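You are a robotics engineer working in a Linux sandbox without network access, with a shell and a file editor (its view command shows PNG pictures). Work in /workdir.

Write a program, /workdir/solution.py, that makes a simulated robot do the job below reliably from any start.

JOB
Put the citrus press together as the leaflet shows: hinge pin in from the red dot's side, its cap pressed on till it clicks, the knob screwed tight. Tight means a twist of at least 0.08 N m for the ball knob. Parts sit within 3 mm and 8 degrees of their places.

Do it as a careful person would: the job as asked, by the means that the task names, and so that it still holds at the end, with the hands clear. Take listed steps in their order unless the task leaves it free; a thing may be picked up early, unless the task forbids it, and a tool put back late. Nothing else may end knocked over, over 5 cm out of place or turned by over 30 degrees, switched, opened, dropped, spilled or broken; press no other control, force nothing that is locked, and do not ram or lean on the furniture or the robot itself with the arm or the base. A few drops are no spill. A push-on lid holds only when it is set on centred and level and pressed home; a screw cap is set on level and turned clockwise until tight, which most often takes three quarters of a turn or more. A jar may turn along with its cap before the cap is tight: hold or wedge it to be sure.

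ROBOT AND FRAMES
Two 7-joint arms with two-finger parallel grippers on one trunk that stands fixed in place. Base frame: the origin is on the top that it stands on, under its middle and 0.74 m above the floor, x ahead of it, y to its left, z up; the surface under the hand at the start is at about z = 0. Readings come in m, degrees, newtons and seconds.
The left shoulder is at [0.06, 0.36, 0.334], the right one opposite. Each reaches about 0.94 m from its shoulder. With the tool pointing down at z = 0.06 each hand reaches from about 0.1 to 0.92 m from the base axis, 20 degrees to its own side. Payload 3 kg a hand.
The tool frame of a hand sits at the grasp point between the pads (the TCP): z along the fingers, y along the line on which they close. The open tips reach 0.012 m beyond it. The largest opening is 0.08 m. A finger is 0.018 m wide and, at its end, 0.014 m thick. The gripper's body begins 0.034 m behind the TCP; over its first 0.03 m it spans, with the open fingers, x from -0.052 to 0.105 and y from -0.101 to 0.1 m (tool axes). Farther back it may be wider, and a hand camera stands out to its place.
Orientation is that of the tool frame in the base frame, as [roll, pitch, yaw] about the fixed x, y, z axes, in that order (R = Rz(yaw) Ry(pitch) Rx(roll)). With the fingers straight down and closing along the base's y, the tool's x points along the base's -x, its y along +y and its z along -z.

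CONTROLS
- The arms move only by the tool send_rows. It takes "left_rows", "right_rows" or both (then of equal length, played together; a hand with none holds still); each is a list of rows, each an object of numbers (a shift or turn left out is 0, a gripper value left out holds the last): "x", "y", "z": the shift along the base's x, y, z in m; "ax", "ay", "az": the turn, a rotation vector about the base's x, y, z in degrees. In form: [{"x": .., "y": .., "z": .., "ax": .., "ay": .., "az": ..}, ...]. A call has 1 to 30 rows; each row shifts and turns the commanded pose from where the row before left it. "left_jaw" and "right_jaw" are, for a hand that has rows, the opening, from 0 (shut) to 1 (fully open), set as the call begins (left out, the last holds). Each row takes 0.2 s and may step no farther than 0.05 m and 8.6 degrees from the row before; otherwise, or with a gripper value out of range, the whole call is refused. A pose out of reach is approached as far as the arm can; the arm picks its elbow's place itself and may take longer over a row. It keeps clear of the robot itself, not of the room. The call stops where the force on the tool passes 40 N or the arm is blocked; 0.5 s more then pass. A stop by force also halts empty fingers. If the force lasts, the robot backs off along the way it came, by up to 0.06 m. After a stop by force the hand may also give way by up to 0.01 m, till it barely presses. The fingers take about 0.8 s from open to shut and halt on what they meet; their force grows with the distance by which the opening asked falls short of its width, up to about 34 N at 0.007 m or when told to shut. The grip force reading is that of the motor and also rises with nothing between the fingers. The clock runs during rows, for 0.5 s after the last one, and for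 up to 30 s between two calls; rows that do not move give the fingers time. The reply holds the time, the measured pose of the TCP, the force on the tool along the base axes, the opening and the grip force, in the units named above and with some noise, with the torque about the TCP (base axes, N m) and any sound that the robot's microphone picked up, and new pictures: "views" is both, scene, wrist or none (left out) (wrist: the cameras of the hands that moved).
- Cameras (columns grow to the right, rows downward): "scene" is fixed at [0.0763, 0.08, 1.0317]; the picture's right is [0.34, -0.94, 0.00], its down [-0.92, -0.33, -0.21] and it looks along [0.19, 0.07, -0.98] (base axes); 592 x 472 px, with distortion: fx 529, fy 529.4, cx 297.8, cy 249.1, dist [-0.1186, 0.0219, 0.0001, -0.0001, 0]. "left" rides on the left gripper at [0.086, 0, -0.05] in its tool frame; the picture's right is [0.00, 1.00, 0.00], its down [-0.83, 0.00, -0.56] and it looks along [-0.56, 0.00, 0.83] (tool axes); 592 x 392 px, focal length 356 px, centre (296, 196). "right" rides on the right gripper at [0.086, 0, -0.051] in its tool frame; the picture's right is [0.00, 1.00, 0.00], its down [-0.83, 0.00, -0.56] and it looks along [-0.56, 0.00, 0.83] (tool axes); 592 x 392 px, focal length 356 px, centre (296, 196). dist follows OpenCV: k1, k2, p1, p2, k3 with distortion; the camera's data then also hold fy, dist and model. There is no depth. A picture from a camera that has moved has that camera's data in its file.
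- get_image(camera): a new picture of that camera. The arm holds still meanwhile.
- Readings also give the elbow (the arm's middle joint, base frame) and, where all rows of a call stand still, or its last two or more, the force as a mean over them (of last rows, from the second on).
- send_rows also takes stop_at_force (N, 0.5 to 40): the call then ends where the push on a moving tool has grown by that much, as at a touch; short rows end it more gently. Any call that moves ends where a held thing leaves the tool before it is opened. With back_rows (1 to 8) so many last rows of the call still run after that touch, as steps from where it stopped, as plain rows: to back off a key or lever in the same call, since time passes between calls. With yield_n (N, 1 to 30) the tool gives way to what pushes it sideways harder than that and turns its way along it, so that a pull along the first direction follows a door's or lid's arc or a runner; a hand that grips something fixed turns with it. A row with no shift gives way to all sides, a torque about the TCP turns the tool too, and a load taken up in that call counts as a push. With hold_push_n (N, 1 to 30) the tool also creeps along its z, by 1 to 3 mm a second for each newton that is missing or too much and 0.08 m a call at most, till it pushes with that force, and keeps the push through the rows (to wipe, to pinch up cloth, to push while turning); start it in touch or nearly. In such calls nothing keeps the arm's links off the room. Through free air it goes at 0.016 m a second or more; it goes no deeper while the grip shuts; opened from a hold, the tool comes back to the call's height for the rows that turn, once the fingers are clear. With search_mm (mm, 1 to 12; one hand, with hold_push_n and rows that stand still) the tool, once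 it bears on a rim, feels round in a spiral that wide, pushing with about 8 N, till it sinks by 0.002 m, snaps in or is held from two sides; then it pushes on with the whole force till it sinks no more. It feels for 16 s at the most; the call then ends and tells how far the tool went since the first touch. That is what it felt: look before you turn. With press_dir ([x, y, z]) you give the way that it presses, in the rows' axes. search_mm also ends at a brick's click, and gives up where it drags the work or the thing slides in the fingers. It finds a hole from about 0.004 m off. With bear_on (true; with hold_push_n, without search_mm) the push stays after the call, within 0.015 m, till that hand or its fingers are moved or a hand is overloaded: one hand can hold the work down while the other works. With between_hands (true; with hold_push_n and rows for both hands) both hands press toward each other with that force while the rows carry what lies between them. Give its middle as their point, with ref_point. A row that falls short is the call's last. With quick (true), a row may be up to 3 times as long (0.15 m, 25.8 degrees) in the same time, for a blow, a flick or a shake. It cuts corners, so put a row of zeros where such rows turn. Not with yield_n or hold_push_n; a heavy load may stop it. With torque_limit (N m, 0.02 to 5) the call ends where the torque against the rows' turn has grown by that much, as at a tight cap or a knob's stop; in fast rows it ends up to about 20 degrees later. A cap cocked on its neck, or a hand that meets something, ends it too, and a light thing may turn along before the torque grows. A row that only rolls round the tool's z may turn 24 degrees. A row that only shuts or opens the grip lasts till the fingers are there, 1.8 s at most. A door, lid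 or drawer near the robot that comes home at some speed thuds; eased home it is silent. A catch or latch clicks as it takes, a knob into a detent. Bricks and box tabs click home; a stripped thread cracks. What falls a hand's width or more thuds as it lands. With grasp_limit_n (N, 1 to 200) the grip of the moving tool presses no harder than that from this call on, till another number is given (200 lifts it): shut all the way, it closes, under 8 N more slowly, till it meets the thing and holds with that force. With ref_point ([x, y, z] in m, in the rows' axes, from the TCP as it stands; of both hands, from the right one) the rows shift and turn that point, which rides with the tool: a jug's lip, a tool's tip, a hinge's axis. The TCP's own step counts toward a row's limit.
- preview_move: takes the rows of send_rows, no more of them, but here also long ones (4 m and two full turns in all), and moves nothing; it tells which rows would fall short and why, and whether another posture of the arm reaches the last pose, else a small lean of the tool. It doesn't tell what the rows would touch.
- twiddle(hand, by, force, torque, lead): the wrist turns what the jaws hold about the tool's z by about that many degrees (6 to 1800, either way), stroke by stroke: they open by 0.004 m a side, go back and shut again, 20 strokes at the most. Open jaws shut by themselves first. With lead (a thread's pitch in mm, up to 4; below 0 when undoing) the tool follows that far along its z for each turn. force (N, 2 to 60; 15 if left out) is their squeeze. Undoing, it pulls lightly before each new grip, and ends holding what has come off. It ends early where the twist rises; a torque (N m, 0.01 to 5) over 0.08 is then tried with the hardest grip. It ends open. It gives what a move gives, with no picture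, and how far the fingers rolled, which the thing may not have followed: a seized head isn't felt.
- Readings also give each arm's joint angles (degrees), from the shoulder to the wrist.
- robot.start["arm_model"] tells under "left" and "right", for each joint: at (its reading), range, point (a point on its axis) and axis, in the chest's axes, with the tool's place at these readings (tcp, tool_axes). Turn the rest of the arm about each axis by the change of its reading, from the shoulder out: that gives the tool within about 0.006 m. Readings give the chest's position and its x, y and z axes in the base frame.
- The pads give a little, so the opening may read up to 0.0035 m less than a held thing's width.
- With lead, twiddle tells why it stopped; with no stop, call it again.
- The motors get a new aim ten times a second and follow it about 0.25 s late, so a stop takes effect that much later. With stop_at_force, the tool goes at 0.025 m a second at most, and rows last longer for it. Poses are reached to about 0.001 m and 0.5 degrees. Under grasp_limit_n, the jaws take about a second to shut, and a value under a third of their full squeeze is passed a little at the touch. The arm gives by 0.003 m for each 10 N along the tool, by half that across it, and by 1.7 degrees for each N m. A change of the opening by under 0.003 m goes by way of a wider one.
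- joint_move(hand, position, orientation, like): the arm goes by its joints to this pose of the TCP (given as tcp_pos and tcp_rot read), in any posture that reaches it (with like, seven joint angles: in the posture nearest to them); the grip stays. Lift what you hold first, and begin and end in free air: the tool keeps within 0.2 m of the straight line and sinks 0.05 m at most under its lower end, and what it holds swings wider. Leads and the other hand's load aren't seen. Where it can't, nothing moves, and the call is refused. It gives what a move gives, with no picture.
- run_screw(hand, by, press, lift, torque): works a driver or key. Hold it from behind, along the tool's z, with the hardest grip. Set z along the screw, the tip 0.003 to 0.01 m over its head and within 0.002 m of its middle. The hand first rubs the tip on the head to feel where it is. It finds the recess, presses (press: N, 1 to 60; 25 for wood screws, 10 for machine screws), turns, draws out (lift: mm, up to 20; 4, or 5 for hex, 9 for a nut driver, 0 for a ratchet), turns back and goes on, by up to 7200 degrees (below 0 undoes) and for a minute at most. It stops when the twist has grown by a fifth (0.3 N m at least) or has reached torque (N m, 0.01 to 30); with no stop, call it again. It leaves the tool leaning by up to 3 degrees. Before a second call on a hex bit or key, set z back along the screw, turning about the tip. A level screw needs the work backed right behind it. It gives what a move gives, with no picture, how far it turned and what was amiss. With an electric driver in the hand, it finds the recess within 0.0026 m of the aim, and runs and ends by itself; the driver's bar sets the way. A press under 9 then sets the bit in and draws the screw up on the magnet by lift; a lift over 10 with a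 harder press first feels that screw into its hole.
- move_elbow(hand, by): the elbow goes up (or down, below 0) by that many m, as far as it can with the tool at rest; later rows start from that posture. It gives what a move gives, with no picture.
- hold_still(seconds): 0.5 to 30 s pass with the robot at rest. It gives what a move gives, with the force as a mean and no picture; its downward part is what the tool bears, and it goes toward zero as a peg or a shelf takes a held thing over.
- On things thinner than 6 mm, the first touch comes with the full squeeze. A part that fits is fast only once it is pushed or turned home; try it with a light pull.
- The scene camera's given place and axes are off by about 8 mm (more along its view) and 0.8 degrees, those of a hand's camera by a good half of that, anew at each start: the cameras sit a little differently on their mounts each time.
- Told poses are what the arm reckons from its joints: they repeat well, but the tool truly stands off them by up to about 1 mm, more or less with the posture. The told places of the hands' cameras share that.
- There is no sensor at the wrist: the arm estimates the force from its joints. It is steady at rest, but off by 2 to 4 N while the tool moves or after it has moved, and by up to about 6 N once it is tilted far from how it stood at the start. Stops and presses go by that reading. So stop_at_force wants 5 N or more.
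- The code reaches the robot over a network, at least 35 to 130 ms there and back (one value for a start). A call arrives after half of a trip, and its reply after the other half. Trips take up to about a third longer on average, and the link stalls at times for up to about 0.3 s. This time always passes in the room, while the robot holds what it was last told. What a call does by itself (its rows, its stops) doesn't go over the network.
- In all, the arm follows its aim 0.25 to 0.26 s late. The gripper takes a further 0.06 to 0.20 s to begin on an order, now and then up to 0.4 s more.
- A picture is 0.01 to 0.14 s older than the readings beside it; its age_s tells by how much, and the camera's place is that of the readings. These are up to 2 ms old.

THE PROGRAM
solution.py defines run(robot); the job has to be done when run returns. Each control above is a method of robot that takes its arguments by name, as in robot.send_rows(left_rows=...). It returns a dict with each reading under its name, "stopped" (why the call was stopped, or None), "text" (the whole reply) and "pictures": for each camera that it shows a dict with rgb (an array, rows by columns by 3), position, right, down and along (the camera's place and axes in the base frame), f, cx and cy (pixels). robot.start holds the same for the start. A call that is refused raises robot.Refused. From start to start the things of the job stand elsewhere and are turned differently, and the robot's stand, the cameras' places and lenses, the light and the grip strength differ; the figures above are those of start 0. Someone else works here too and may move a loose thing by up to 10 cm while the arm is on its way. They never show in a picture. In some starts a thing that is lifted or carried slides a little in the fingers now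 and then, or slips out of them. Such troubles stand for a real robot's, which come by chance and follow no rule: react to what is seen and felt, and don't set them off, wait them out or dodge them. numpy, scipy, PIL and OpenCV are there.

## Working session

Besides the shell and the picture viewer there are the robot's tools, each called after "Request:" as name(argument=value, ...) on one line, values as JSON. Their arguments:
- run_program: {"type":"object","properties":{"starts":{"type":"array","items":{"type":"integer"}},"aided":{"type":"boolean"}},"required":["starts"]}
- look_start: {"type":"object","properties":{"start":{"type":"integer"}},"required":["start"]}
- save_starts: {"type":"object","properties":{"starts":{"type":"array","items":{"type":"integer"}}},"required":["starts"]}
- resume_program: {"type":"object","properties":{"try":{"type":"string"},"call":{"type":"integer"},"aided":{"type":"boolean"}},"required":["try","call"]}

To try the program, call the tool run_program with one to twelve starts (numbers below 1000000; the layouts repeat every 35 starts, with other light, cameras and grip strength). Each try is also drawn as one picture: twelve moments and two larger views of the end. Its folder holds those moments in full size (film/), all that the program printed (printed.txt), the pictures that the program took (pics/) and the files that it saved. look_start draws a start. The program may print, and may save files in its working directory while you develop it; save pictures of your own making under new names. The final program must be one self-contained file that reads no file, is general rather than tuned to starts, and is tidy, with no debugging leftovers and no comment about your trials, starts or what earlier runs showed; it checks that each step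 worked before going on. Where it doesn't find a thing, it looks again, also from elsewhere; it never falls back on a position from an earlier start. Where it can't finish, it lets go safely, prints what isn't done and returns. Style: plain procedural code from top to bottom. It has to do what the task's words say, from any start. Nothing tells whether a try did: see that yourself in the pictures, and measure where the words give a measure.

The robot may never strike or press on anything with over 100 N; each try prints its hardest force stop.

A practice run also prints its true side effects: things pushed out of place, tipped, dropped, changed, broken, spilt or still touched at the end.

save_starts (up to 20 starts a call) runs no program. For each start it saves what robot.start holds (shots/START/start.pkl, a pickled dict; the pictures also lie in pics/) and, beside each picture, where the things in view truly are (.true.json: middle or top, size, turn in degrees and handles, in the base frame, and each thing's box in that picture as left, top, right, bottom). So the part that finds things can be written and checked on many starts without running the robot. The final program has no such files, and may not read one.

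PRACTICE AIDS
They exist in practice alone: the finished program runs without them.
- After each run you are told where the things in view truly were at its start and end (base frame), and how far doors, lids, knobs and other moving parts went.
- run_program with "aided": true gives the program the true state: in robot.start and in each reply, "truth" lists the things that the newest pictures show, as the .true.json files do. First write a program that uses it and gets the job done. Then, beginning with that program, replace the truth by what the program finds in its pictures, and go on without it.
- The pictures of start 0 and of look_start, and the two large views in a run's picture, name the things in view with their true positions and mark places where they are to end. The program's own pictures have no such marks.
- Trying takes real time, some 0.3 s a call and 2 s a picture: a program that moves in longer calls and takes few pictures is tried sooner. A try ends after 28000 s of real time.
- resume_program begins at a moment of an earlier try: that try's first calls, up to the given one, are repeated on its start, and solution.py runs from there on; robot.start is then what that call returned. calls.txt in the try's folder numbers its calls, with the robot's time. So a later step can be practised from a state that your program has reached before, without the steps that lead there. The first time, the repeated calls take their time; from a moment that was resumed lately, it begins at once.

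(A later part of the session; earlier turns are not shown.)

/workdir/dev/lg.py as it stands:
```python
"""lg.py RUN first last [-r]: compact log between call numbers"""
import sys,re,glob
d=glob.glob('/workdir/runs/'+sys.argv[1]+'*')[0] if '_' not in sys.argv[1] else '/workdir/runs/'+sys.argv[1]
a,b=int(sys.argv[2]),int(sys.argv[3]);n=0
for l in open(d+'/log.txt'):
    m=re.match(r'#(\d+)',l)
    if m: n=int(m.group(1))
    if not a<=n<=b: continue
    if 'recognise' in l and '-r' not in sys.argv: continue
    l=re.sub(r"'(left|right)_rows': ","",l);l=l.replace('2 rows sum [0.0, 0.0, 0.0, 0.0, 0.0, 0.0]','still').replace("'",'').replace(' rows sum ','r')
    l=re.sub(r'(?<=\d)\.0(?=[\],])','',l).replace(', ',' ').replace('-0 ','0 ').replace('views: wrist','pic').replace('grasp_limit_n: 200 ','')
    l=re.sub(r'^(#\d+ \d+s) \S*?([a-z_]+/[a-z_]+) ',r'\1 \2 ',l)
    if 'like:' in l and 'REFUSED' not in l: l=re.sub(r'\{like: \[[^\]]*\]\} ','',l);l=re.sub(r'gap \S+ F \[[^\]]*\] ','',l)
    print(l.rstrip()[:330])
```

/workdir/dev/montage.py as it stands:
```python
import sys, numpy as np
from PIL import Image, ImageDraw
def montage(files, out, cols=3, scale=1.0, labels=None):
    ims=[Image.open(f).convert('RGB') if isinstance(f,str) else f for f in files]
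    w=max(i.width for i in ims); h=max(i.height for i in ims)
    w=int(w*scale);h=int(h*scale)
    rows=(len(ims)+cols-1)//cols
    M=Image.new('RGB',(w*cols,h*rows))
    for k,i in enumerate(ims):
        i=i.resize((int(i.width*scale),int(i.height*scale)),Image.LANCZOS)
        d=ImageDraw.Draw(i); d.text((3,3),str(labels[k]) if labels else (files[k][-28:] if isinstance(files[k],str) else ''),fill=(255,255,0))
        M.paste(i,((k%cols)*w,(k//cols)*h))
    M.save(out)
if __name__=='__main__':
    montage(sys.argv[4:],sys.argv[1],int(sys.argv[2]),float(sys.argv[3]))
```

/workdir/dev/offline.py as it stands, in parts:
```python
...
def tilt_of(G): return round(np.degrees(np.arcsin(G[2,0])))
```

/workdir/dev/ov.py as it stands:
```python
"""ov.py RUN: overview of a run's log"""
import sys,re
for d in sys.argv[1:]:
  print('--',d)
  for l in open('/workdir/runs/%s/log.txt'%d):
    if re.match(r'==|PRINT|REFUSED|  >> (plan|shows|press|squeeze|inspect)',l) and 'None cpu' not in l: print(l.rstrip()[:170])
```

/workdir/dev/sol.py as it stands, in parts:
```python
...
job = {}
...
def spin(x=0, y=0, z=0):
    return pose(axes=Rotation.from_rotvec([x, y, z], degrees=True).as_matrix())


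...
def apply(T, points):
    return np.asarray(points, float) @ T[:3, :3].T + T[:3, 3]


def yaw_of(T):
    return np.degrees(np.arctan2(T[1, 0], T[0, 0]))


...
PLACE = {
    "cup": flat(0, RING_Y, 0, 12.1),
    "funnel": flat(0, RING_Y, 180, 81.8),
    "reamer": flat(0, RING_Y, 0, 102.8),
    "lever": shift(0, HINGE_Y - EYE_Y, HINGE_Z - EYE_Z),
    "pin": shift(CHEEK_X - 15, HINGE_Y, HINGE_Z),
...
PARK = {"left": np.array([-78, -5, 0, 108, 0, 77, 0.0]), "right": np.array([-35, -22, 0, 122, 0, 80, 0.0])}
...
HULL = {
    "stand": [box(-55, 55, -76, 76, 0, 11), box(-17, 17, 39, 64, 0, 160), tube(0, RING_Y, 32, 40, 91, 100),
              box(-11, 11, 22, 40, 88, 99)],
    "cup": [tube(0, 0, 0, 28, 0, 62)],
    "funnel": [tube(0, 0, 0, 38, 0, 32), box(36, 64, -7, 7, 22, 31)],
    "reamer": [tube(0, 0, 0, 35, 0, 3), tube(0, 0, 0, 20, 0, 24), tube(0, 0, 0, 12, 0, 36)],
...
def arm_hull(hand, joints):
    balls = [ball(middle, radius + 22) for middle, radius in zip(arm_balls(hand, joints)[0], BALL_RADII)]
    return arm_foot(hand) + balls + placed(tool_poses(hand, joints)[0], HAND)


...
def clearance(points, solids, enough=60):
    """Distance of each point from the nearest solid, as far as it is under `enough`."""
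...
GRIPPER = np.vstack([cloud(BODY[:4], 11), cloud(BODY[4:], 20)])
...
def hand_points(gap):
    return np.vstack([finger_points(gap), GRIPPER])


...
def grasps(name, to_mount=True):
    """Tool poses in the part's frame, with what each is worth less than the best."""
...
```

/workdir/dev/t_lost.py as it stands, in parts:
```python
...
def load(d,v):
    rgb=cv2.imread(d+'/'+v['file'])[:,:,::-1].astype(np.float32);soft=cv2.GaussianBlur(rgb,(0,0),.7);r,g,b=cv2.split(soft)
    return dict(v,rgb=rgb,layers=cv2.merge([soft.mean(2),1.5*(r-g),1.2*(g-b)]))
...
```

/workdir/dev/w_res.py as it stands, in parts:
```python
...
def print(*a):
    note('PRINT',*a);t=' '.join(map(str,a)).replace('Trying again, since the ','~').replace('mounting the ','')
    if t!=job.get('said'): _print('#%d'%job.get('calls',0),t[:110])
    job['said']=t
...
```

```bash
cd /workdir/dev && python3 ov.py 049_start57 | cut -c1-200 | head -120
```

```text
-- 049_start57
== advance cup checkpoint 36
  >> plan_next cup left mounts=True cost=6.8 tilt=60 cpu 2
PRINT Trying again, since the cup is not where it was.
== advance cup checkpoint 51
  >> plan_next cup left mounts=False cost=5.9 tilt=45 cpu 16
== advance cup checkpoint 76
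  >> plan_next cup left mounts=True cost=5.8 tilt=60 cpu 2
  >> inspect cup True [[-0.8, -0.0, 0.0], [0.0, -0.0, 0.0]] cpu 0
== advance funnel checkpoint 111
  >> plan_next funnel left mounts=False cost=3.4 tilt=30 cpu 2
== advance funnel checkpoint 139
  >> plan_next funnel left mounts=True cost=3.4 tilt=45 cpu 0
  >> inspect funnel True [[-0.3, 0.0, 0.0], [0.0, -0.0, 0.4]] cpu 0
== advance reamer checkpoint 168
  >> plan_next reamer right mounts=True cost=2.3 tilt=15 cpu 1
  >> inspect reamer True [[0.4, -0.3, 0.0], [-0.0, -0.0, -0.0]] cpu 1
== advance lever checkpoint 201
  >> plan_next lever left mounts=True cost=6.4 tilt=45 cpu 0
PRINT Trying again, since the lever stopped 6 mm and 0 degrees from its place.
== advance lever checkpoint 241
  >> plan_put lever left mounts=True cost=0.0 tilt=lean 0 cost 3.9 cpu 0
PRINT Trying again, since the lever stopped 6 mm and 0 degrees from its place.
== advance lever checkpoint 252
  >> plan_put lever left mounts=False cost=0.0 tilt=lean 1 cost 1.5 cpu 0
== advance lever checkpoint 261
== advance lever checkpoint 273
  >> plan_next lever left mounts=True cost=7.1 tilt=45 cpu 0
PRINT Trying again, since the lever stopped 5 mm and 9 degrees from its place.
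== advance lever checkpoint 307
  >> plan_put lever left mounts=True cost=0.0 tilt=lean 0 cost 6.0 cpu 0
PRINT Trying again, since the lever stopped 11 mm and 0 degrees from its place.
== advance lever checkpoint 329
  >> plan_put lever left mounts=False cost=0.0 tilt=lean 1 cost 2.5 cpu 1
== advance lever checkpoint 344
== advance lever checkpoint 357
  >> plan_next lever left mounts=True cost=6.7 tilt=45 cpu 0
PRINT Trying again, since the fingers met something over the lever.
== advance lever checkpoint 371
== advance lever checkpoint 383
  >> plan_next lever left mounts=True cost=6.7 tilt=45 cpu 0
PRINT Trying again, since the fingers met something over the lever.
== advance lever checkpoint 395
== advance lever checkpoint 407
  >> plan_next lever left mounts=True cost=6.7 tilt=45 cpu 0
PRINT Trying again, since the fingers met something over the lever.
== advance lever checkpoint 419
== advance lever checkpoint 431
  >> plan_rescue width 15.6 tool [-0.26, 0.0, -0.97] cpu 1
  >> plan_next lever left mounts=False cost=2.5 tilt=15 cpu 1
== advance lever checkpoint 447
  >> plan_put lever left mounts=False cost=0.0 tilt=lean 1 cost 0.7 cpu 0
== advance lever checkpoint 458
== advance lever checkpoint 472
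  >> plan_next lever left mounts=True cost=6.4 tilt=45 cpu 0
PRINT Trying again, since the fingers met something over the lever.
== advance lever checkpoint 484
== advance lever checkpoint 497
  >> plan_next lever left mounts=True cost=6.4 tilt=45 cpu 0
PRINT Trying again, since the fingers met something over the lever.
== advance lever checkpoint 509
== advance lever checkpoint 521
  >> plan_next lever left mounts=True cost=6.4 tilt=45 cpu 0
PRINT Trying again, since the fingers met something over the lever.
== advance lever checkpoint 533
== advance lever checkpoint 546
  >> plan_rescue width 15.6 tool [-0.43, -0.25, -0.87] cpu 1
  >> plan_next lever left mounts=False cost=2.4 tilt=30 cpu 1
== advance lever checkpoint 562
  >> plan_put lever left mounts=False cost=0.0 tilt=lean 0 cost 1.4 cpu 0
== advance lever checkpoint 571
== advance lever checkpoint 583
  >> plan_next lever left mounts=True cost=6.3 tilt=45 cpu 0
PRINT Trying again, since the fingers met something over the lever.
== advance lever checkpoint 594
== advance lever checkpoint 604
  >> plan_next lever left mounts=True cost=6.3 tilt=45 cpu 0
PRINT Trying again, since the fingers met something over the lever.
== advance lever checkpoint 615
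== advance lever checkpoint 625
  >> plan_next lever left mounts=True cost=6.3 tilt=45 cpu 0
  >> inspect lever True [[0.3, 0.7, -0.1], [-0.0, 0.2, 0.4]] cpu 5
== advance pin checkpoint 657
  >> plan_next pin left mounts=True cost=4.4 tilt=15 cpu 1
  >> inspect pin True [[0.5, 0.0, -0.0], [-0.0, 0.0, 0.0]] cpu 0
== advance cap checkpoint 703
  >> plan_next cap right mounts=False cost=6.5 tilt=0 cpu 12
== advance cap checkpoint 730
  >> plan_next cap left mounts=True cost=6.5 tilt=30 cpu 3
  >> press_together True snap cpu 0
  >> inspect cap True [[-0.2, -0.0, -0.0], [-0.0, 0.1, 0.0]] cpu 1
== advance knob checkpoint 779
  >> plan_next knob right mounts=True cost=7.2 tilt=0 cpu 1
  >> inspect knob True [[0.7, 0.7, 2.0], [-0.2, 0.1, -0.0]] cpu 1
PRINT Trying again, since the knob is not fast.
== advance knob checkpoint 827
  >> inspect knob False False cpu 3
REFUSED visit/set_out/swing/hop left {'like': [-82.0, -22.0, 59.0, 166.0, -157.0, -17.0, -61.0]} from [-74.0, -21.0, 47.0, 149.0, -126.0, 17.0, -50.0]
PRINT Trying again, since joint_move was refused: it found no way there; nothing moved.
== advance knob checkpoint 907
  >> inspect knob False False cpu 3
PRINT Trying again, since the right arm was stopped: stopped (right hand): the force on the tool passed its limit at 43 N (the readings are from after the stop); the comm
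== advance knob checkpoint 996
PRINT Trying again, since the left arm was stopped: stopped (left hand): the force on the tool passed its limit at 40 N (the readings are from after the stop); the comman
== advance knob checkpoint 1047
PRINT Trying again, since the left arm was stopped: stopped (left hand): the force on the tool passed its limit at 40 N (the readings are from after the stop); the comman
== advance knob checkpoint 1092
PRINT Trying again, since the left arm was stopped: stopped (left hand): the force on the tool passed its limit at 40 N (the readings are from after the stop); the comman
== advance knob checkpoint 1142
PRINT Trying again, since the left arm was stopped: stopped (left hand): the force on the tool passed its limit at 44 N (the readings are from after the stop); the comman
== advance knob checkpoint 1232
PRINT Trying again, since the knob cannot be found.
== advance knob checkpoint 1341
PRINT Trying again, since the left arm was stopped: stopped (left hand): the force on the tool passed its limit at 40 N (the readings are from after the stop); the comman
== advance knob checkpoint 1415
PRINT Trying again, since the knob cannot be found.
== advance knob checkpoint 1503
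PRINT Trying again, since the knob cannot be found.
PRINT Giving up, since a step failed too often.
PRINT Not done: mounting the knob.
```

```bash
cd /workdir/dev && python3 lg.py 049_start57 795 850 | cut -c1-330 | grep -v "swing/hop\|swing/glide\|glide/hop" | head -70; python3 - <<'E'
from sol import *
import offline
for n in PLACE:
    for m in (True,False):
        print(n,m,[(offline.tilt_of(G),round(float(clearance(apply(G,GRIPPER),HULL[n]).min()))) for G,c in (grasps(n,m) if n!='cap' or m else [])])
E
```

```text
#795 1616s fetch/feel r {10r[-0.1 0 -24.8 0 0 0] stop_at_force: 10} -> [255.6 207.4 18.3] gap 45.9 F [0.5 0.3 -0.2]
#796 1617s fetch/jaws r {still right_jaw: 0.0} -> [255.6 207.4 18.4] gap 25.9 F [1 0.4 -0.1]
#797 1618s fetch/move r {3r[0.1 0 10 0 0 0]} -> [256 207.5 28.4] gap 25.9 F [-0.2 -0.7 0.8]
#798 1619s fetch/move r {2r[0 0 45 0 0 0]} -> [255.9 207.1 73.2] gap 25.9 F [0.2 0.5 0.9]
#799 1620s look_at_load/look r {still pic} -> [255.9 207.2 73.2] gap 25.9 F [-0.1 0.6 1.1]
   FIT372 check_grip {knob: [0.09 0 0.09 0 -0.03 0]} {knob: 0.79 points: 58.7}
   FIT373 check_grip {knob: [1.21 -0.02 -0.77 0.03 -1.37 -0]} {knob: 0.83 points: 60.73}
   FIT374 check_grip {knob: [1.22 -0.02 -0.78 0.03 -1.36 -0]} {knob: 0.83 points: 60.74}
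#810 1636s look_at_load/look r {still pic} -> [331.2 333.6 247.1] gap 25.9 F [0 -0.8 0.7]
   FIT375 check_grip {knob: [0.04 0 0.02 0 -0.06 0]} {knob: 0.77 points: 57.29}
   FIT376 check_grip {knob: [1.15 -0.03 -0.82 0.03 -1.55 0]} {knob: 0.84 points: 61.61}
   FIT377 check_grip {knob: [1.15 -0.03 -0.82 0.03 -1.54 0]} {knob: 0.84 points: 61.6}
   FIT378 check_stand {stand: [-0.01 -0.12 0 0 0 -0.29] funnel: [-0.06 -0.68 -0.01 0.04 0 0.29] lever: [-0.08 -0.11 0 0.01 -0.15 0.06]} {stand: 0.91 cup: 0 funnel: 0.96 reamer: 0 lever: 0.68 pin: 0 cap: 0 points: 453.99}
#811 1638s mount/move r {2r[-18.8 10.6 -18.9 0 -0.1 -0.3]} -> [312.7 343.9 228.4] gap 25.9 F [1.7 -0.3 1.6]
#812 1639s look_at_load/look r {still pic} -> [312.1 344.3 228.3] gap 25.9 F [0.5 -1.1 0.9]
   FIT379 check_grip {knob: [0.02 0 0 0 -0.07 0]} {knob: 0.77 points: 57.14}
   FIT380 check_grip {knob: [1.18 -0.03 -0.91 0.04 -1.46 0]} {knob: 0.84 points: 62.5}
   FIT381 check_grip {knob: [1.18 -0.03 -0.91 0.04 -1.51 0]} {knob: 0.84 points: 62.51}
   FIT382 check_stand {stand: [0.06 -0.29 0 0 0 -0.08] funnel: [-0.05 -0.54 0 0.05 -0.03 0.43] reamer: [-0.08 0.04 0 0 0 -0] lever: [0.1 -0.01 -0.01 0 -0.16 0.08]} {stand: 0.95 cup: 0 funnel: 0.91 reamer: 0.69 lever: 0.69 pin: 0 cap: 0 points: 398.83}
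#813 1641s line_up/move r {2r[-1.3 0.4 -43.2 -0.8 -1.2 -0.1]} -> [311.6 344.8 184.8] gap 25.9 F [-1.3 0.9 0.3]
#814 1642s look_at_load/look r {still pic} -> [311.5 344.8 184.8] gap 25.9 F [-1 0.7 0.1]
   FIT383 check_grip {knob: [0.01 0 0 0 0.01 -0]} {knob: 0.83 points: 61.21}
   FIT384 check_grip {knob: [0.12 0 -0.08 0.02 -0.11 0]} {knob: 0.8 points: 58.39}
   FIT385 check_grip {knob: [0.07 -0.01 -0.05 0.02 -0.03 -0]} {knob: 0.8 points: 58.44}
   FIT386 check_stand {stand: [-0.17 -0.03 0 0 0 0] funnel: [0.05 -0.67 0.01 0.02 -0.02 0.2] lever: [0.09 -0.19 -0.02 0.02 -0.06 0.08]} {stand: 0.94 cup: 0 funnel: 0.86 reamer: 0 lever: 0.64 pin: 0 cap: 0 points: 580.14}
#815 1644s lower_in/feel r {6r[-0.4 0.2 -6.7 0 0 0] stop_at_force: 10} -> [311.9 344.9 179.8] gap 25.9 F [2 -0.6 4.4]
#816 1645s lower_in/move r {1r[-0.6 0 0 -0.2 0.2 0]} -> [311.9 345.3 179.8] gap 25.9 F [2.5 -0.5 3.9]
#817 1647s let_go/jaws r {still right_jaw: 0.48624999999999996} -> [312 345.3 179.8] gap 38.9 F [-1 1.4 -0.3]
#818 1664s mount/screw_knob r {by: 1080 force: 15 torque: 0.16 lead: 1.0} -> [312.4 344.7 179.4] gap 41.4 F [0 0.3 0.3] the arm was blocked (arm near the other arm); the commanded pose is now the measured one stopped: the arm was blocked (arm near the other arm); the commanded pose is now the measured one fingers rolled: 130.0 s
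#819 1670s mount/screw_knob r {by: 1080 force: 15 torque: 0.16 lead: 1.0} -> [312.4 344.5 179.2] gap 41.4 F [0.5 0 0.8] the arm was blocked (arm near the other arm); the commanded pose is now the measured one stopped: the arm was blocked (arm near the other arm); the commanded pose is now the measured one fingers rolled: 0.0 str
#820 1676s mount/screw_knob r {by: 1080 force: 15 torque: 0.16 lead: 1.0} -> [312.4 344.5 179] gap 41.4 F [-0.7 0.4 0.7] the arm was blocked (arm near the other arm); the commanded pose is now the measured one stopped: the arm was blocked (arm near the other arm); the commanded pose is now the measured one fingers rolled: 0.0 st
#821 1681s mount/screw_knob r {by: 1080 force: 15 torque: 0.16 lead: 1.0} -> [312.3 344.5 178.8] gap 41.1 F [-0.6 0.6 1.2] the arm was blocked (arm near the other arm); the commanded pose is now the measured one stopped: the arm was blocked (arm near the other arm); the commanded pose is now the measured one fingers rolled: 0.0 
#822 1687s mount/screw_knob r {by: 1080 force: 15 torque: 0.16 lead: 1.0} -> [312.2 344.5 178.8] gap 41.1 F [-0.3 0.6 1.3] the arm was blocked (arm near the other arm); the commanded pose is now the measured one stopped: the arm was blocked (arm near the other arm); the commanded pose is now the measured one fingers rolled: 0.0 
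#823 1688s back_out/move r {4r[0 0 55 0 0 0]} -> [312 344.9 233.8] gap 41.1 F [-0.3 1.1 1]
#824 1689s mount/look r {still pic} -> [312.1 344.8 233.4] gap 41.1 F [-1 0.7 1.8]
   FIT387 check_stand {stand: [0.39 0.54 0 0 0 -0.36] funnel: [-0.09 -0.67 0 0.04 0 0.83] lever: [-0.11 -0.02 0 0 -0.16 0.11] knob: [-0.79 -0.13 1.47 0.04 0 0]} {stand: 0.95 cup: 0 funnel: 0.88 reamer: 0 lever: 0.66 pin: 0 cap: 0 knob: 0.42 points: 436.91}
#827 1695s look_from/look r {still pic} -> [377 348.7 226.4] gap 41.1 F [0.5 1.4 -0.2]
   FIT388 check_stand {stand: [-0.44 -0.02 0 0 0 0.27] cup: [-0.59 -0.11 0 0 0 0] funnel: [-0.09 -0.81 0.06 0.1 0 0.48] reamer: [0.11 0.01 0.01 0 0 -0] lever: [-0.63 -0.13 -0.01 -0.01 -0.07 0] pin: [0.49 0 -0.01 0 0.02 -0.01] cap: [-0.06 -0.03 -0.05 0 0.01 -0.02] knob: [0 0.6 2.02 -0.16 0.01 0]} {stand: 0.85 cup: 0.92 funnel: 0.
  >> inspect knob True [[0.7 0.7 2] [-0.2 0.1 -0]] cpu 1
PRINT Trying again since the knob is not fast.
== advance knob checkpoint 827
#834 1711s look_down/look l {still pic} -> [481.3 348 410.4] gap 28.1 F [2.2 1.9 -1.4]
#837 1715s look_from/look l {still pic} -> [419.6 348.3 234.9] gap 28.1 F [1 1.2 -0.8]
   FIT389 check_stand {stand: [0.19 0.72 0 0 0 0.32] funnel: [-0.05 -0.84 0.04 0.03 0.01 0.51] reamer: [0.06 -0.04 0 0 0 -0] lever: [-0.79 -0.11 0 0 -0.05 -0.16] pin: [0 -0.01 0 0 0.01 -0.02] cap: [-0.2 -0.02 -0.02 0 0.05 -0.07]} {stand: 0.85 cup: 0 funnel: 0.9 reamer: 0.74 lever: 0.83 pin: 0.45 cap: 0.74 knob: 0 points: 834.61}
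#839 1719s look_from/look l {still pic} -> [432.1 360.2 235.7] gap 28.1 F [1.2 0.4 -1.5]
   FIT390 check_stand {stand: [0.39 -0.18 0 0 0 0.1] cup: [-0.45 0.28 0 0 0 0] funnel: [-0.07 -0.77 0.02 0.09 0.06 0.2] reamer: [-0.1 0.2 0 0 0 -0] lever: [-1.05 -0.19 -0.01 0 0.01 -0.29] pin: [-0.17 0 0 0 0 -0.01] cap: [-0.12 -0.07 -0.02 0 0.03 0.01] knob: [-0.06 0.04 -0.36 0.02 -0.02 -0]} {stand: 0.83 cup: 0.33 funnel: 0.88 re
#841 1725s look_from/look l {still pic} -> [432.1 335.6 235] gap 28.1 F [2.7 1.1 -2.2]
   FIT391 check_stand {stand: [-0.9 -0.15 0 0 0 -0.2] cup: [-0.31 0.04 0 0 0 -0] funnel: [-0.02 -0.85 0.02 0.08 -0.04 0.44] reamer: [0.12 0.27 0 0 0 -0] lever: [-0.44 -0.2 -0.01 0 0.01 -0.06] pin: [0.24 0 0 0 0 -0.01] knob: [0.19 -0.21 1.23 0.04 0.04 0]} {stand: 0.84 cup: 0.43 funnel: 0.9 reamer: 0.46 lever: 0.83 pin: 0.83 cap: 
#844 1734s look_from/look l {still pic} -> [486.6 349.2 226.7] gap 28.1 F [3.5 0.5 -2.5]
   FIT392 check_stand {stand: [0.54 -0.28 0 0 0 0.19] funnel: [0.04 -0.47 -0.02 0.06 -0.01 -0.15] reamer: [0.01 0.08 -0.01 0 0 -0] lever: [-0.85 -0.01 0 0 -0.15 -0.12] pin: [0.17 -0.01 0.01 0 -0.02 -0.03] cap: [-0.08 -0.04 0.02 0 -0.02 -0.01]} {stand: 0.79 cup: 0 funnel: 0.87 reamer: 0.62 lever: 0.7 pin: 0.78 cap: 0.97 knob: 0 p
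  >> inspect knob False False cpu 3
#847 1741s look_down/look l {still pic} -> [481.2 348.4 409.8] gap 28.1 F [1.7 2.5 -1.9]
  >> search knob 0.55 [232 350 9 -1] cpu 1
#849 1745s look_down/look l {still pic} -> [481.2 479.7 409.9] gap 28.1 F [2.9 1.8 -1.6]
  >> search knob 0.58 [230 276 9 -30] cpu 1
cup True [(60, 6), (66, 7)]
cup False [(0, 24), (15, 19), (30, 13), (45, 9), (-15, 19), (-30, 13), (60, 6), (66, 7)]
funnel True [(0, 31), (15, 30), (30, 29), (45, 28)]
funnel False [(0, 31), (0, 31), (15, 30), (-15, 30), (30, 29), (-30, 29), (45, 28), (-45, 28), (15, 22), (30, 6)]
reamer True [(0, 16), (15, 15), (30, 14), (45, 14)]
reamer False [(0, 16), (15, 15), (30, 14), (45, 14), (-15, 15), (-30, 14)]
lever True [(0, 32), (15, 24), (30, 7), (45, -1), (-15, 27), (-30, 20)]
lever False [(0, 32), (0, 32), (15, 24), (30, 7), (45, -1), (-15, 27), (15, 26), (-30, 20), (30, 16)]
pin True [(0, 31), (15, 32), (30, 34), (45, 35), (-15, 29), (-30, 23)]
pin False [(0, 31), (0, 31), (15, 32), (-15, 32), (30, 34), (-30, 34), (45, 35), (-45, 35), (-15, 29), (15, 28), (-30, 23), (30, 15)]
cap True [(0, 31), (15, 32), (30, 33), (45, 35), (-15, 29), (-30, 26)]
cap False []
knob True [(0, 22)]
knob False [(0, 22), (15, 23), (30, 24), (45, 23), (-15, 23), (-30, 24)]
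```

View /workdir/runs/049_start57/film.png

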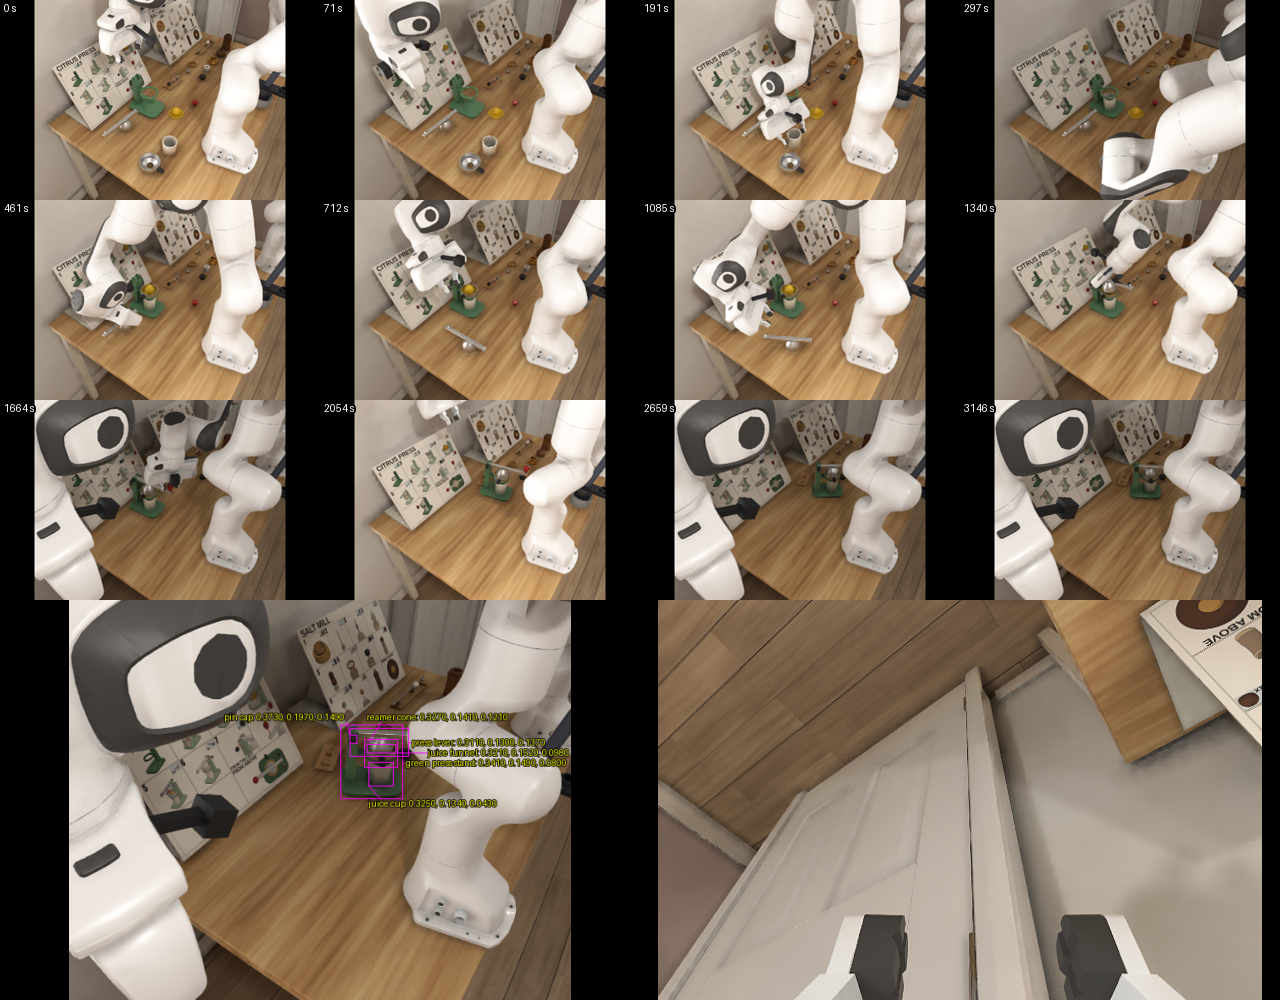

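```bash
cd /workdir/dev && grep -h "screw_knob" /workdir/runs/04[79]_*/log.txt | sed -e 's/.*mount\/screw_knob//' -e "s/{'by.*lead': 1.0}//" | cut -c1-330 | awk 'NR%3==1' | head -12; grep -n "arm was stopped\|slide_stand/move\|plan_clearing\|plan_slide\|study\|plan_next" /workdir/runs/049_start57/log.txt | awk -F: '$1>1400' | cut -c1-170 | head -40; python3 lg.py 049_start57 990 997 -r | cut -c1-260;  python3 lg.py 049_start57 1040 1048 -r | cut -c1-260
```

```text
 r  -> [217.3, 129.4, 172.6] gap 41.4 F [1.3, -0.5, -1.2]  fingers rolled: 1040.0 strokes: 7
 l  -> [424.6, 42.7, 179.1] gap 0.0 F [1.4, 0.9, 0.6] the jaws are shut, and hold nothing fingers rolled: 0.0 strokes: 0 stopped: the jaws are shut, and hold nothing
 l  -> [424.6, 42.7, 179.2] gap 0.0 F [1.4, 0.1, 1.0] the jaws are shut, and hold nothing fingers rolled: 0.0 strokes: 0 stopped: the jaws are shut, and hold nothing
 r  -> [240.6, 69.6, 180.2] gap 0.0 F [-1.4, 1.1, -2.0] the jaws are shut, and hold nothing fingers rolled: 0.0 strokes: 0 stopped: the jaws are shut, and hold nothing
 r  -> [240.6, 69.5, 180.2] gap 0.0 F [-1.5, 0.8, -2.3] the jaws are shut, and hold nothing fingers rolled: 0.0 strokes: 0 stopped: the jaws are shut, and hold nothing
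 l  -> [242.8, 69.6, 180.9] gap 0.0 F [-0.4, 0.6, -0.6] the jaws are shut, and hold nothing fingers rolled: 0.0 strokes: 0 stopped: the jaws are shut, and hold nothing
 r  -> [284.1, 162.5, 175.7] gap 41.8 F [-0.8, 0.1, -0.1]  fingers rolled: 1080.0 strokes: 7
 r  -> [429.6, 290.0, 179.1] gap 41.7 F [0.1, 0.5, 0.4]  fingers rolled: 940.0 strokes: 6
 l  -> [390.9, 147.5, 177.2] gap 41.3 F [-0.2, -1.0, -0.5]  fingers rolled: 1070.0 strokes: 7
 r  -> [251.0, 87.7, 176.6] gap 41.4 F [-2.7, 0.5, 0.0]  fingers rolled: 1010.0 strokes: 7
 r  -> [112.2, 80.8, 176.9] gap 41.5 F [-0.3, 2.7, -1.4]  fingers rolled: 1080.0 strokes: 7
 r  -> [307.0, 148.2, 177.4] gap 41.3 F [0.0, 1.3, 1.9]  fingers rolled: 1080.0 strokes: 7
1462:  >> plan_slide ['knob'] None cpu 1
1463:  >> plan_next knob right mounts=True cost=7.2 tilt=0 cpu 1
1562:#853 1752s study/look_from/look l {'left_rows': '2 rows sum [0.0, 0.0, 0.0, 0.0, 0.0, 0.0]', 'views': 'wrist'} -> [297.6, 221.9, 121.3] gap 28.1 F [0.4, 1.0, -1.1] 
1565:#856 1758s study/look_from/look l {'left_rows': '2 rows sum [0.0, 0.0, 0.0, 0.0, 0.0, 0.0]', 'views': 'wrist'} -> [322.3, 222.3, 105.3] gap 28.1 F [1.1, 1.7, -1.4] 
1568:#859 1766s study/look_from/look l {'left_rows': '2 rows sum [0.0, 0.0, 0.0, 0.0, 0.0, 0.0]', 'views': 'wrist'} -> [271.3, 251.9, 139.4] gap 28.1 F [2.0, 1.8, -0.9] 
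1570:  >> study knob False from [230.0, 276.0, 9.0, -30.0] cpu 1
1577:#865 1776s study/look_from/look l {'left_rows': '2 rows sum [0.0, 0.0, 0.0, 0.0, 0.0, 0.0]', 'views': 'wrist'} -> [303.2, 447.3, 136.4] gap 28.1 F [3.7, 2.3, -2.6] 
1580:#868 1781s study/look_from/look l {'left_rows': '2 rows sum [0.0, 0.0, 0.0, 0.0, 0.0, 0.0]', 'views': 'wrist'} -> [289.0, 448.6, 139.4] gap 28.1 F [2.3, 1.6, -3.0] 
1583:#871 1787s study/look_from/look l {'left_rows': '2 rows sum [0.0, 0.0, 0.0, 0.0, 0.0, 0.0]', 'views': 'wrist'} -> [292.1, 510.2, 105.5] gap 28.1 F [3.7, 1.3, -2.2] 
1585:  >> study knob False from [269.0, 435.0, 9.0, -84.0] cpu 1
1593:#878 1800s study/look_from/look l {'left_rows': '2 rows sum [0.0, 0.0, 0.0, 0.0, 0.0, 0.0]', 'views': 'wrist'} -> [359.3, 412.9, 143.1] gap 28.1 F [2.3, 1.2, -1.6] 
1596:#881 1804s study/look_from/look l {'left_rows': '2 rows sum [0.0, 0.0, 0.0, 0.0, 0.0, 0.0]', 'views': 'wrist'} -> [366.6, 437.8, 139.3] gap 28.1 F [2.2, 1.4, -1.6] 
1599:#884 1811s study/look_from/look l {'left_rows': '2 rows sum [0.0, 0.0, 0.0, 0.0, 0.0, 0.0]', 'views': 'wrist'} -> [380.1, 466.1, 126.1] gap 28.1 F [2.7, 2.1, -2.3] 
1601:  >> study knob False from [359.0, 420.0, 9.0, -115.0] cpu 1
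1607:#889 1820s study/look_from/look l {'left_rows': '2 rows sum [0.0, 0.0, 0.0, 0.0, 0.0, 0.0]', 'views': 'wrist'} -> [355.2, 214.4, 136.5] gap 28.1 F [1.5, 1.6, -1.3] 
1610:#892 1825s study/look_from/look l {'left_rows': '2 rows sum [0.0, 0.0, 0.0, 0.0, 0.0, 0.0]', 'views': 'wrist'} -> [346.4, 214.3, 139.3] gap 28.1 F [1.7, 1.6, -2.1] 
1613:#895 1832s study/look_from/look l {'left_rows': '2 rows sum [0.0, 0.0, 0.0, 0.0, 0.0, 0.0]', 'views': 'wrist'} -> [374.7, 201.6, 126.2] gap 28.1 F [1.7, 0.9, -1.8] 
1615:  >> study knob False from [329.0, 223.0, 9.0, 155.0] cpu 1
1662:#930 1910s study/look_from/look l {'left_rows': '2 rows sum [0.0, 0.0, 0.0, 0.0, 0.0, 0.0]', 'views': 'wrist'} -> [298.2, 221.0, 121.4] gap 28.1 F [0.0, 1.6, -0.4] 
1665:#933 1917s study/look_from/look l {'left_rows': '2 rows sum [0.0, 0.0, 0.0, 0.0, 0.0, 0.0]', 'views': 'wrist'} -> [322.6, 222.4, 105.5] gap 28.1 F [2.3, 0.8, -1.8] 
1668:#936 1925s study/look_from/look l {'left_rows': '2 rows sum [0.0, 0.0, 0.0, 0.0, 0.0, 0.0]', 'views': 'wrist'} -> [272.1, 250.9, 139.2] gap 28.1 F [1.8, 1.0, -1.8] 
1670:  >> study knob False from [230.0, 275.0, 9.0, -29.0] cpu 1
1677:#942 1935s study/look_from/look l {'left_rows': '2 rows sum [0.0, 0.0, 0.0, 0.0, 0.0, 0.0]', 'views': 'wrist'} -> [303.2, 445.3, 136.7] gap 28.1 F [3.4, 2.5, -0.8] 
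1680:#945 1939s study/look_from/look l {'left_rows': '2 rows sum [0.0, 0.0, 0.0, 0.0, 0.0, 0.0]', 'views': 'wrist'} -> [288.3, 446.0, 139.3] gap 28.1 F [3.0, 1.1, -1.7] 
1683:#948 1946s study/look_from/look l {'left_rows': '2 rows sum [0.0, 0.0, 0.0, 0.0, 0.0, 0.0]', 'views': 'wrist'} -> [319.9, 495.6, 105.5] gap 28.1 F [3.4, 0.0, -2.3] 
1685:  >> study knob False from [268.0, 432.0, 9.0, -82.0] cpu 1
1694:#956 1960s study/look_from/look l {'left_rows': '2 rows sum [0.0, 0.0, 0.0, 0.0, 0.0, 0.0]', 'views': 'wrist'} -> [361.7, 414.7, 144.0] gap 28.1 F [2.0, 1.7, -1.9] 
1698:#960 1968s study/look_from/look l {'left_rows': '2 rows sum [0.0, 0.0, 0.0, 0.0, 0.0, 0.0]', 'views': 'wrist'} -> [415.8, 477.5, 106.2] gap 28.1 F [3.3, 2.6, -2.7] 
1702:#964 1976s study/look_from/look l {'left_rows': '2 rows sum [0.0, 0.0, 0.0, 0.0, 0.0, 0.0]', 'views': 'wrist'} -> [367.3, 439.6, 139.8] gap 28.1 F [3.9, 0.2, -2.5] 
1704:  >> study knob False from [368.0, 416.0, 18.0, 28.0] cpu 1
1712:#971 1987s study/look_from/look l {'left_rows': '2 rows sum [0.0, 0.0, 0.0, 0.0, 0.0, 0.0]', 'views': 'wrist'} -> [356.3, 213.9, 136.7] gap 28.1 F [1.3, 1.6, -1.7] 
1715:#974 1994s study/look_from/look l {'left_rows': '2 rows sum [0.0, 0.0, 0.0, 0.0, 0.0, 0.0]', 'views': 'wrist'} -> [376.9, 204.1, 126.9] gap 28.1 F [1.1, 1.0, -1.8] 
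1718:#977 2001s study/look_from/look l {'left_rows': '2 rows sum [0.0, 0.0, 0.0, 0.0, 0.0, 0.0]', 'views': 'wrist'} -> [350.2, 227.8, 139.4] gap 28.1 F [3.1, 1.3, -1.8] 
1720:  >> study knob False from [303.0, 224.0, 9.0, 18.0] cpu 1
1734:#990 2024s study/look_from/look r {'right_rows': '2 rows sum [0.0, 0.0, 0.0, 0.0, 0.0, 0.0]', 'views': 'wrist'} -> [250.8, 333.2, 145.9] gap 41.1 F [1.3, -6.6, 4.7] 
1741:PRINT Trying again, since the right arm was stopped: stopped (right hand): the force on the tool passed its limit at 43 N (the readings are from after the stop); the
1762:#1012 2069s study/look_from/look l {'left_rows': '2 rows sum [0.0, 0.0, 0.0, 0.0, 0.0, 0.0]', 'views': 'wrist'} -> [241.0, 64.8, 121.4] gap 28.1 F [1.7, 1.4, -0.5] 
1766:#1016 2077s study/look_from/look l {'left_rows': '2 rows sum [0.0, 0.0, 0.0, 0.0, 0.0, 0.0]', 'views': 'wrist'} -> [261.2, 59.0, 105.4] gap 28.1 F [0.7, 0.6, -0.7] 
1771:#1021 2087s study/look_from/look l {'left_rows': '2 rows sum [0.0, 0.0, 0.0, 0.0, 0.0, 0.0]', 'views': 'wrist'} -> [204.7, 84.4, 139.6] gap 28.1 F [0.7, 1.2, -0.2] 
1773:  >> study knob False from [171.0, 115.0, 9.0, -15.0] cpu 1
#990 2024s look_from/look r {still pic} -> [250.8 333.2 145.9] gap 41.1 F [1.3 -6.6 4.7]
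#991 2029s swing/hop r -> [350.4 311.5 250.9] J [29 34 41 102 -43 28 29]
#992 2032s swing/hop r -> [341.5 273.4 207] J [22 35 45 110 8 24 -42]
#993 2033s swing/hop r -> [313.2 295 184.2] J [29 37 40 109 9 21 -40]
#994 2034s swing/hop r -> [275.1 281.1 146.1] J [46 34 25 106 6 33 -30]
#995 2036s swing/hop r -> [297.7 279.4 152.1] J [50 31 20 111 33 21 -89]
#996 2038s swing/hop r -> [282.2 260.3 128.4] J [51 31 21 117 38 11 -83] stopped (right hand): the force on the tool passed its limit at 43 N (the readings are from after the stop); the commanded pose is now the measured one stopped (right hand): the force on 
PRINT Trying again since the right arm was stopped: stopped (right hand): the force on the tool passed its limit at 43 N (the readings are from after the stop); the commanded pose is now the measured one.
== advance knob checkpoint 996
#997 2040s swing/hop r -> [617.5 -141.2 311.9] J [10 5 9 120 19 45 -42]
#1040 2119s look_down/look l {still pic} -> [351.5 559.5 410.2] gap 28.1 F [2.8 1.4 -2.2]
  >> search knob 0.00 False cpu 0
#1041 2121s swing/hop l -> [502.6 328.6 414.9] J [1 -1 3 105 1 106 5]
#1042 2123s swing/hop l -> [482 20.6 410.2] J [29 16 3 85 17 108 33]
#1043 2124s look_down/look l {still pic} -> [481.9 20.6 410.2] gap 28.1 F [2.1 1.1 -2.4]
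  >> search knob 0.21 [175 184 9 106] cpu 0
#1044 2127s swing/hop l -> [325.8 59.4 447.4] J [38 -12 0 115 19 104 39]
#1045 2128s swing/hop l -> [181.7 130.9 410.5] J [48 -41 -4 144 21 101 45]
#1046 2129s look_down/look l {still pic} -> [182 130.7 410.5] gap 28.1 F [1.4 2.1 -1.8]
  >> search knob 0.55 [315 136 18 -42] cpu 0
#1047 2132s swing/hop l -> [307.5 134.3 171.6] J [38 -10 -1 155 16 54 26] stopped (left hand): the force on the tool passed its limit at 40 N (the readings are from after the stop); the commanded pose is now the measured one stopped (left hand): the force on t
PRINT Trying again since the left arm was stopped: stopped (left hand): the force on the tool passed its limit at 40 N (the readings are from after the stop); the commanded pose is now the measured one.
== advance knob checkpoint 1047
#1048 2133s swing/hop l -> [395.4 125.9 282.4] J [61 -6 -32 131 13 80 23]
```

```bash
cd /workdir/dev && python3 lg.py 049_start57 803 810 -r | cut -c1-200 | grep -v FIT; grep "^#81[89]" /workdir/runs/049_start57/log.txt | cut -c1-700; python3 - <<'E'
import pickle
from sol import *
F=pickle.load(open('/workdir/runs/049_start57/fits.pkl','rb'))
for i in (386,387): print(i,round(yaw_of(F[i][0][0]['tool'])))
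J=pickle.load(open('/workdir/runs/049_start57/cp_827.pkl','rb'));job.update(J)
T=F[386][0][0]['tool']
idle=arm_hull('left',PARK['left'])
for a in range(-180,181,30):
    print(a,round(float(clearance(apply(T@spin(z=a),hand_points(40)),idle,200).min())),end=' | ')
E
python3 montage.py m1.png 4 0.55 /workdir/runs/049_start57/v_{824,827,837,839,841,844}.png
```

```text
#803 1626s glide/hop r -> [338.7 137.8 152.6] J [2 31 56 126 -15 34 -188]
#804 1628s swing/glide r {6r[-17.9 93.5 46.8 -8.9 3.6 -25.7]} -> [320.8 231.5 199.3] gap 25.9 F [1 -1.1 0.9] J [22 33 46 107 -14 46 -154]
#805 1629s glide/hop r -> [320.8 231.5 199.4] J [13 40 57 106 -26 49 -147]
#806 1631s swing/glide r {6r[-2.8 65.3 34.9 -8.4 -0.7 -33]} -> [318.3 296.6 234.4] gap 25.9 F [1 -0.3 1.4] J [32 41 46 88 -24 60 -112]
#807 1632s glide/hop r -> [317.8 296.7 234.4] J [24 48 59 87 -36 64 -106]
#808 1634s swing/glide r {7r[13.4 37.1 12.7 -7.2 -3.8 -40.1]} -> [331 333.7 246.6] gap 25.9 F [-0.1 0.5 0] J [40 50 46 70 -35 74 -68]
#809 1635s glide/hop r -> [331.5 333.4 247.2] J [34 58 61 68 -49 80 -64]
#810 1636s look_at_load/look r {still pic} -> [331.2 333.6 247.1] gap 25.9 F [0 -0.8 0.7]
#818 1664s transfer/deliver/mount/screw_knob r {'by': 1080, 'force': 15, 'torque': 0.16, 'lead': 1.0} -> [312.4, 344.7, 179.4] gap 41.4 F [0.0, 0.3, 0.3] the arm was blocked (arm near the other arm); the commanded pose is now the measured one stopped: the arm was blocked (arm near the other arm); the commanded pose is now the measured one fingers rolled: 130.0 strokes: 2
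#819 1670s transfer/deliver/mount/screw_knob r {'by': 1080, 'force': 15, 'torque': 0.16, 'lead': 1.0} -> [312.4, 344.5, 179.2] gap 41.4 F [0.5, 0.0, 0.8] the arm was blocked (arm near the other arm); the commanded pose is now the measured one stopped: the arm was blocked (arm near the other arm); the commanded pose is now the measured one fingers rolled: 0.0 strokes: 0
386 -28
387 -38
-180 35 | -150 20 | -120 -1 | -90 7 | -60 7 | -30 27 | 0 7 | 30 7 | 60 -1 | 90 14 | 120 40 | 150 25 | 180 35 | 
```

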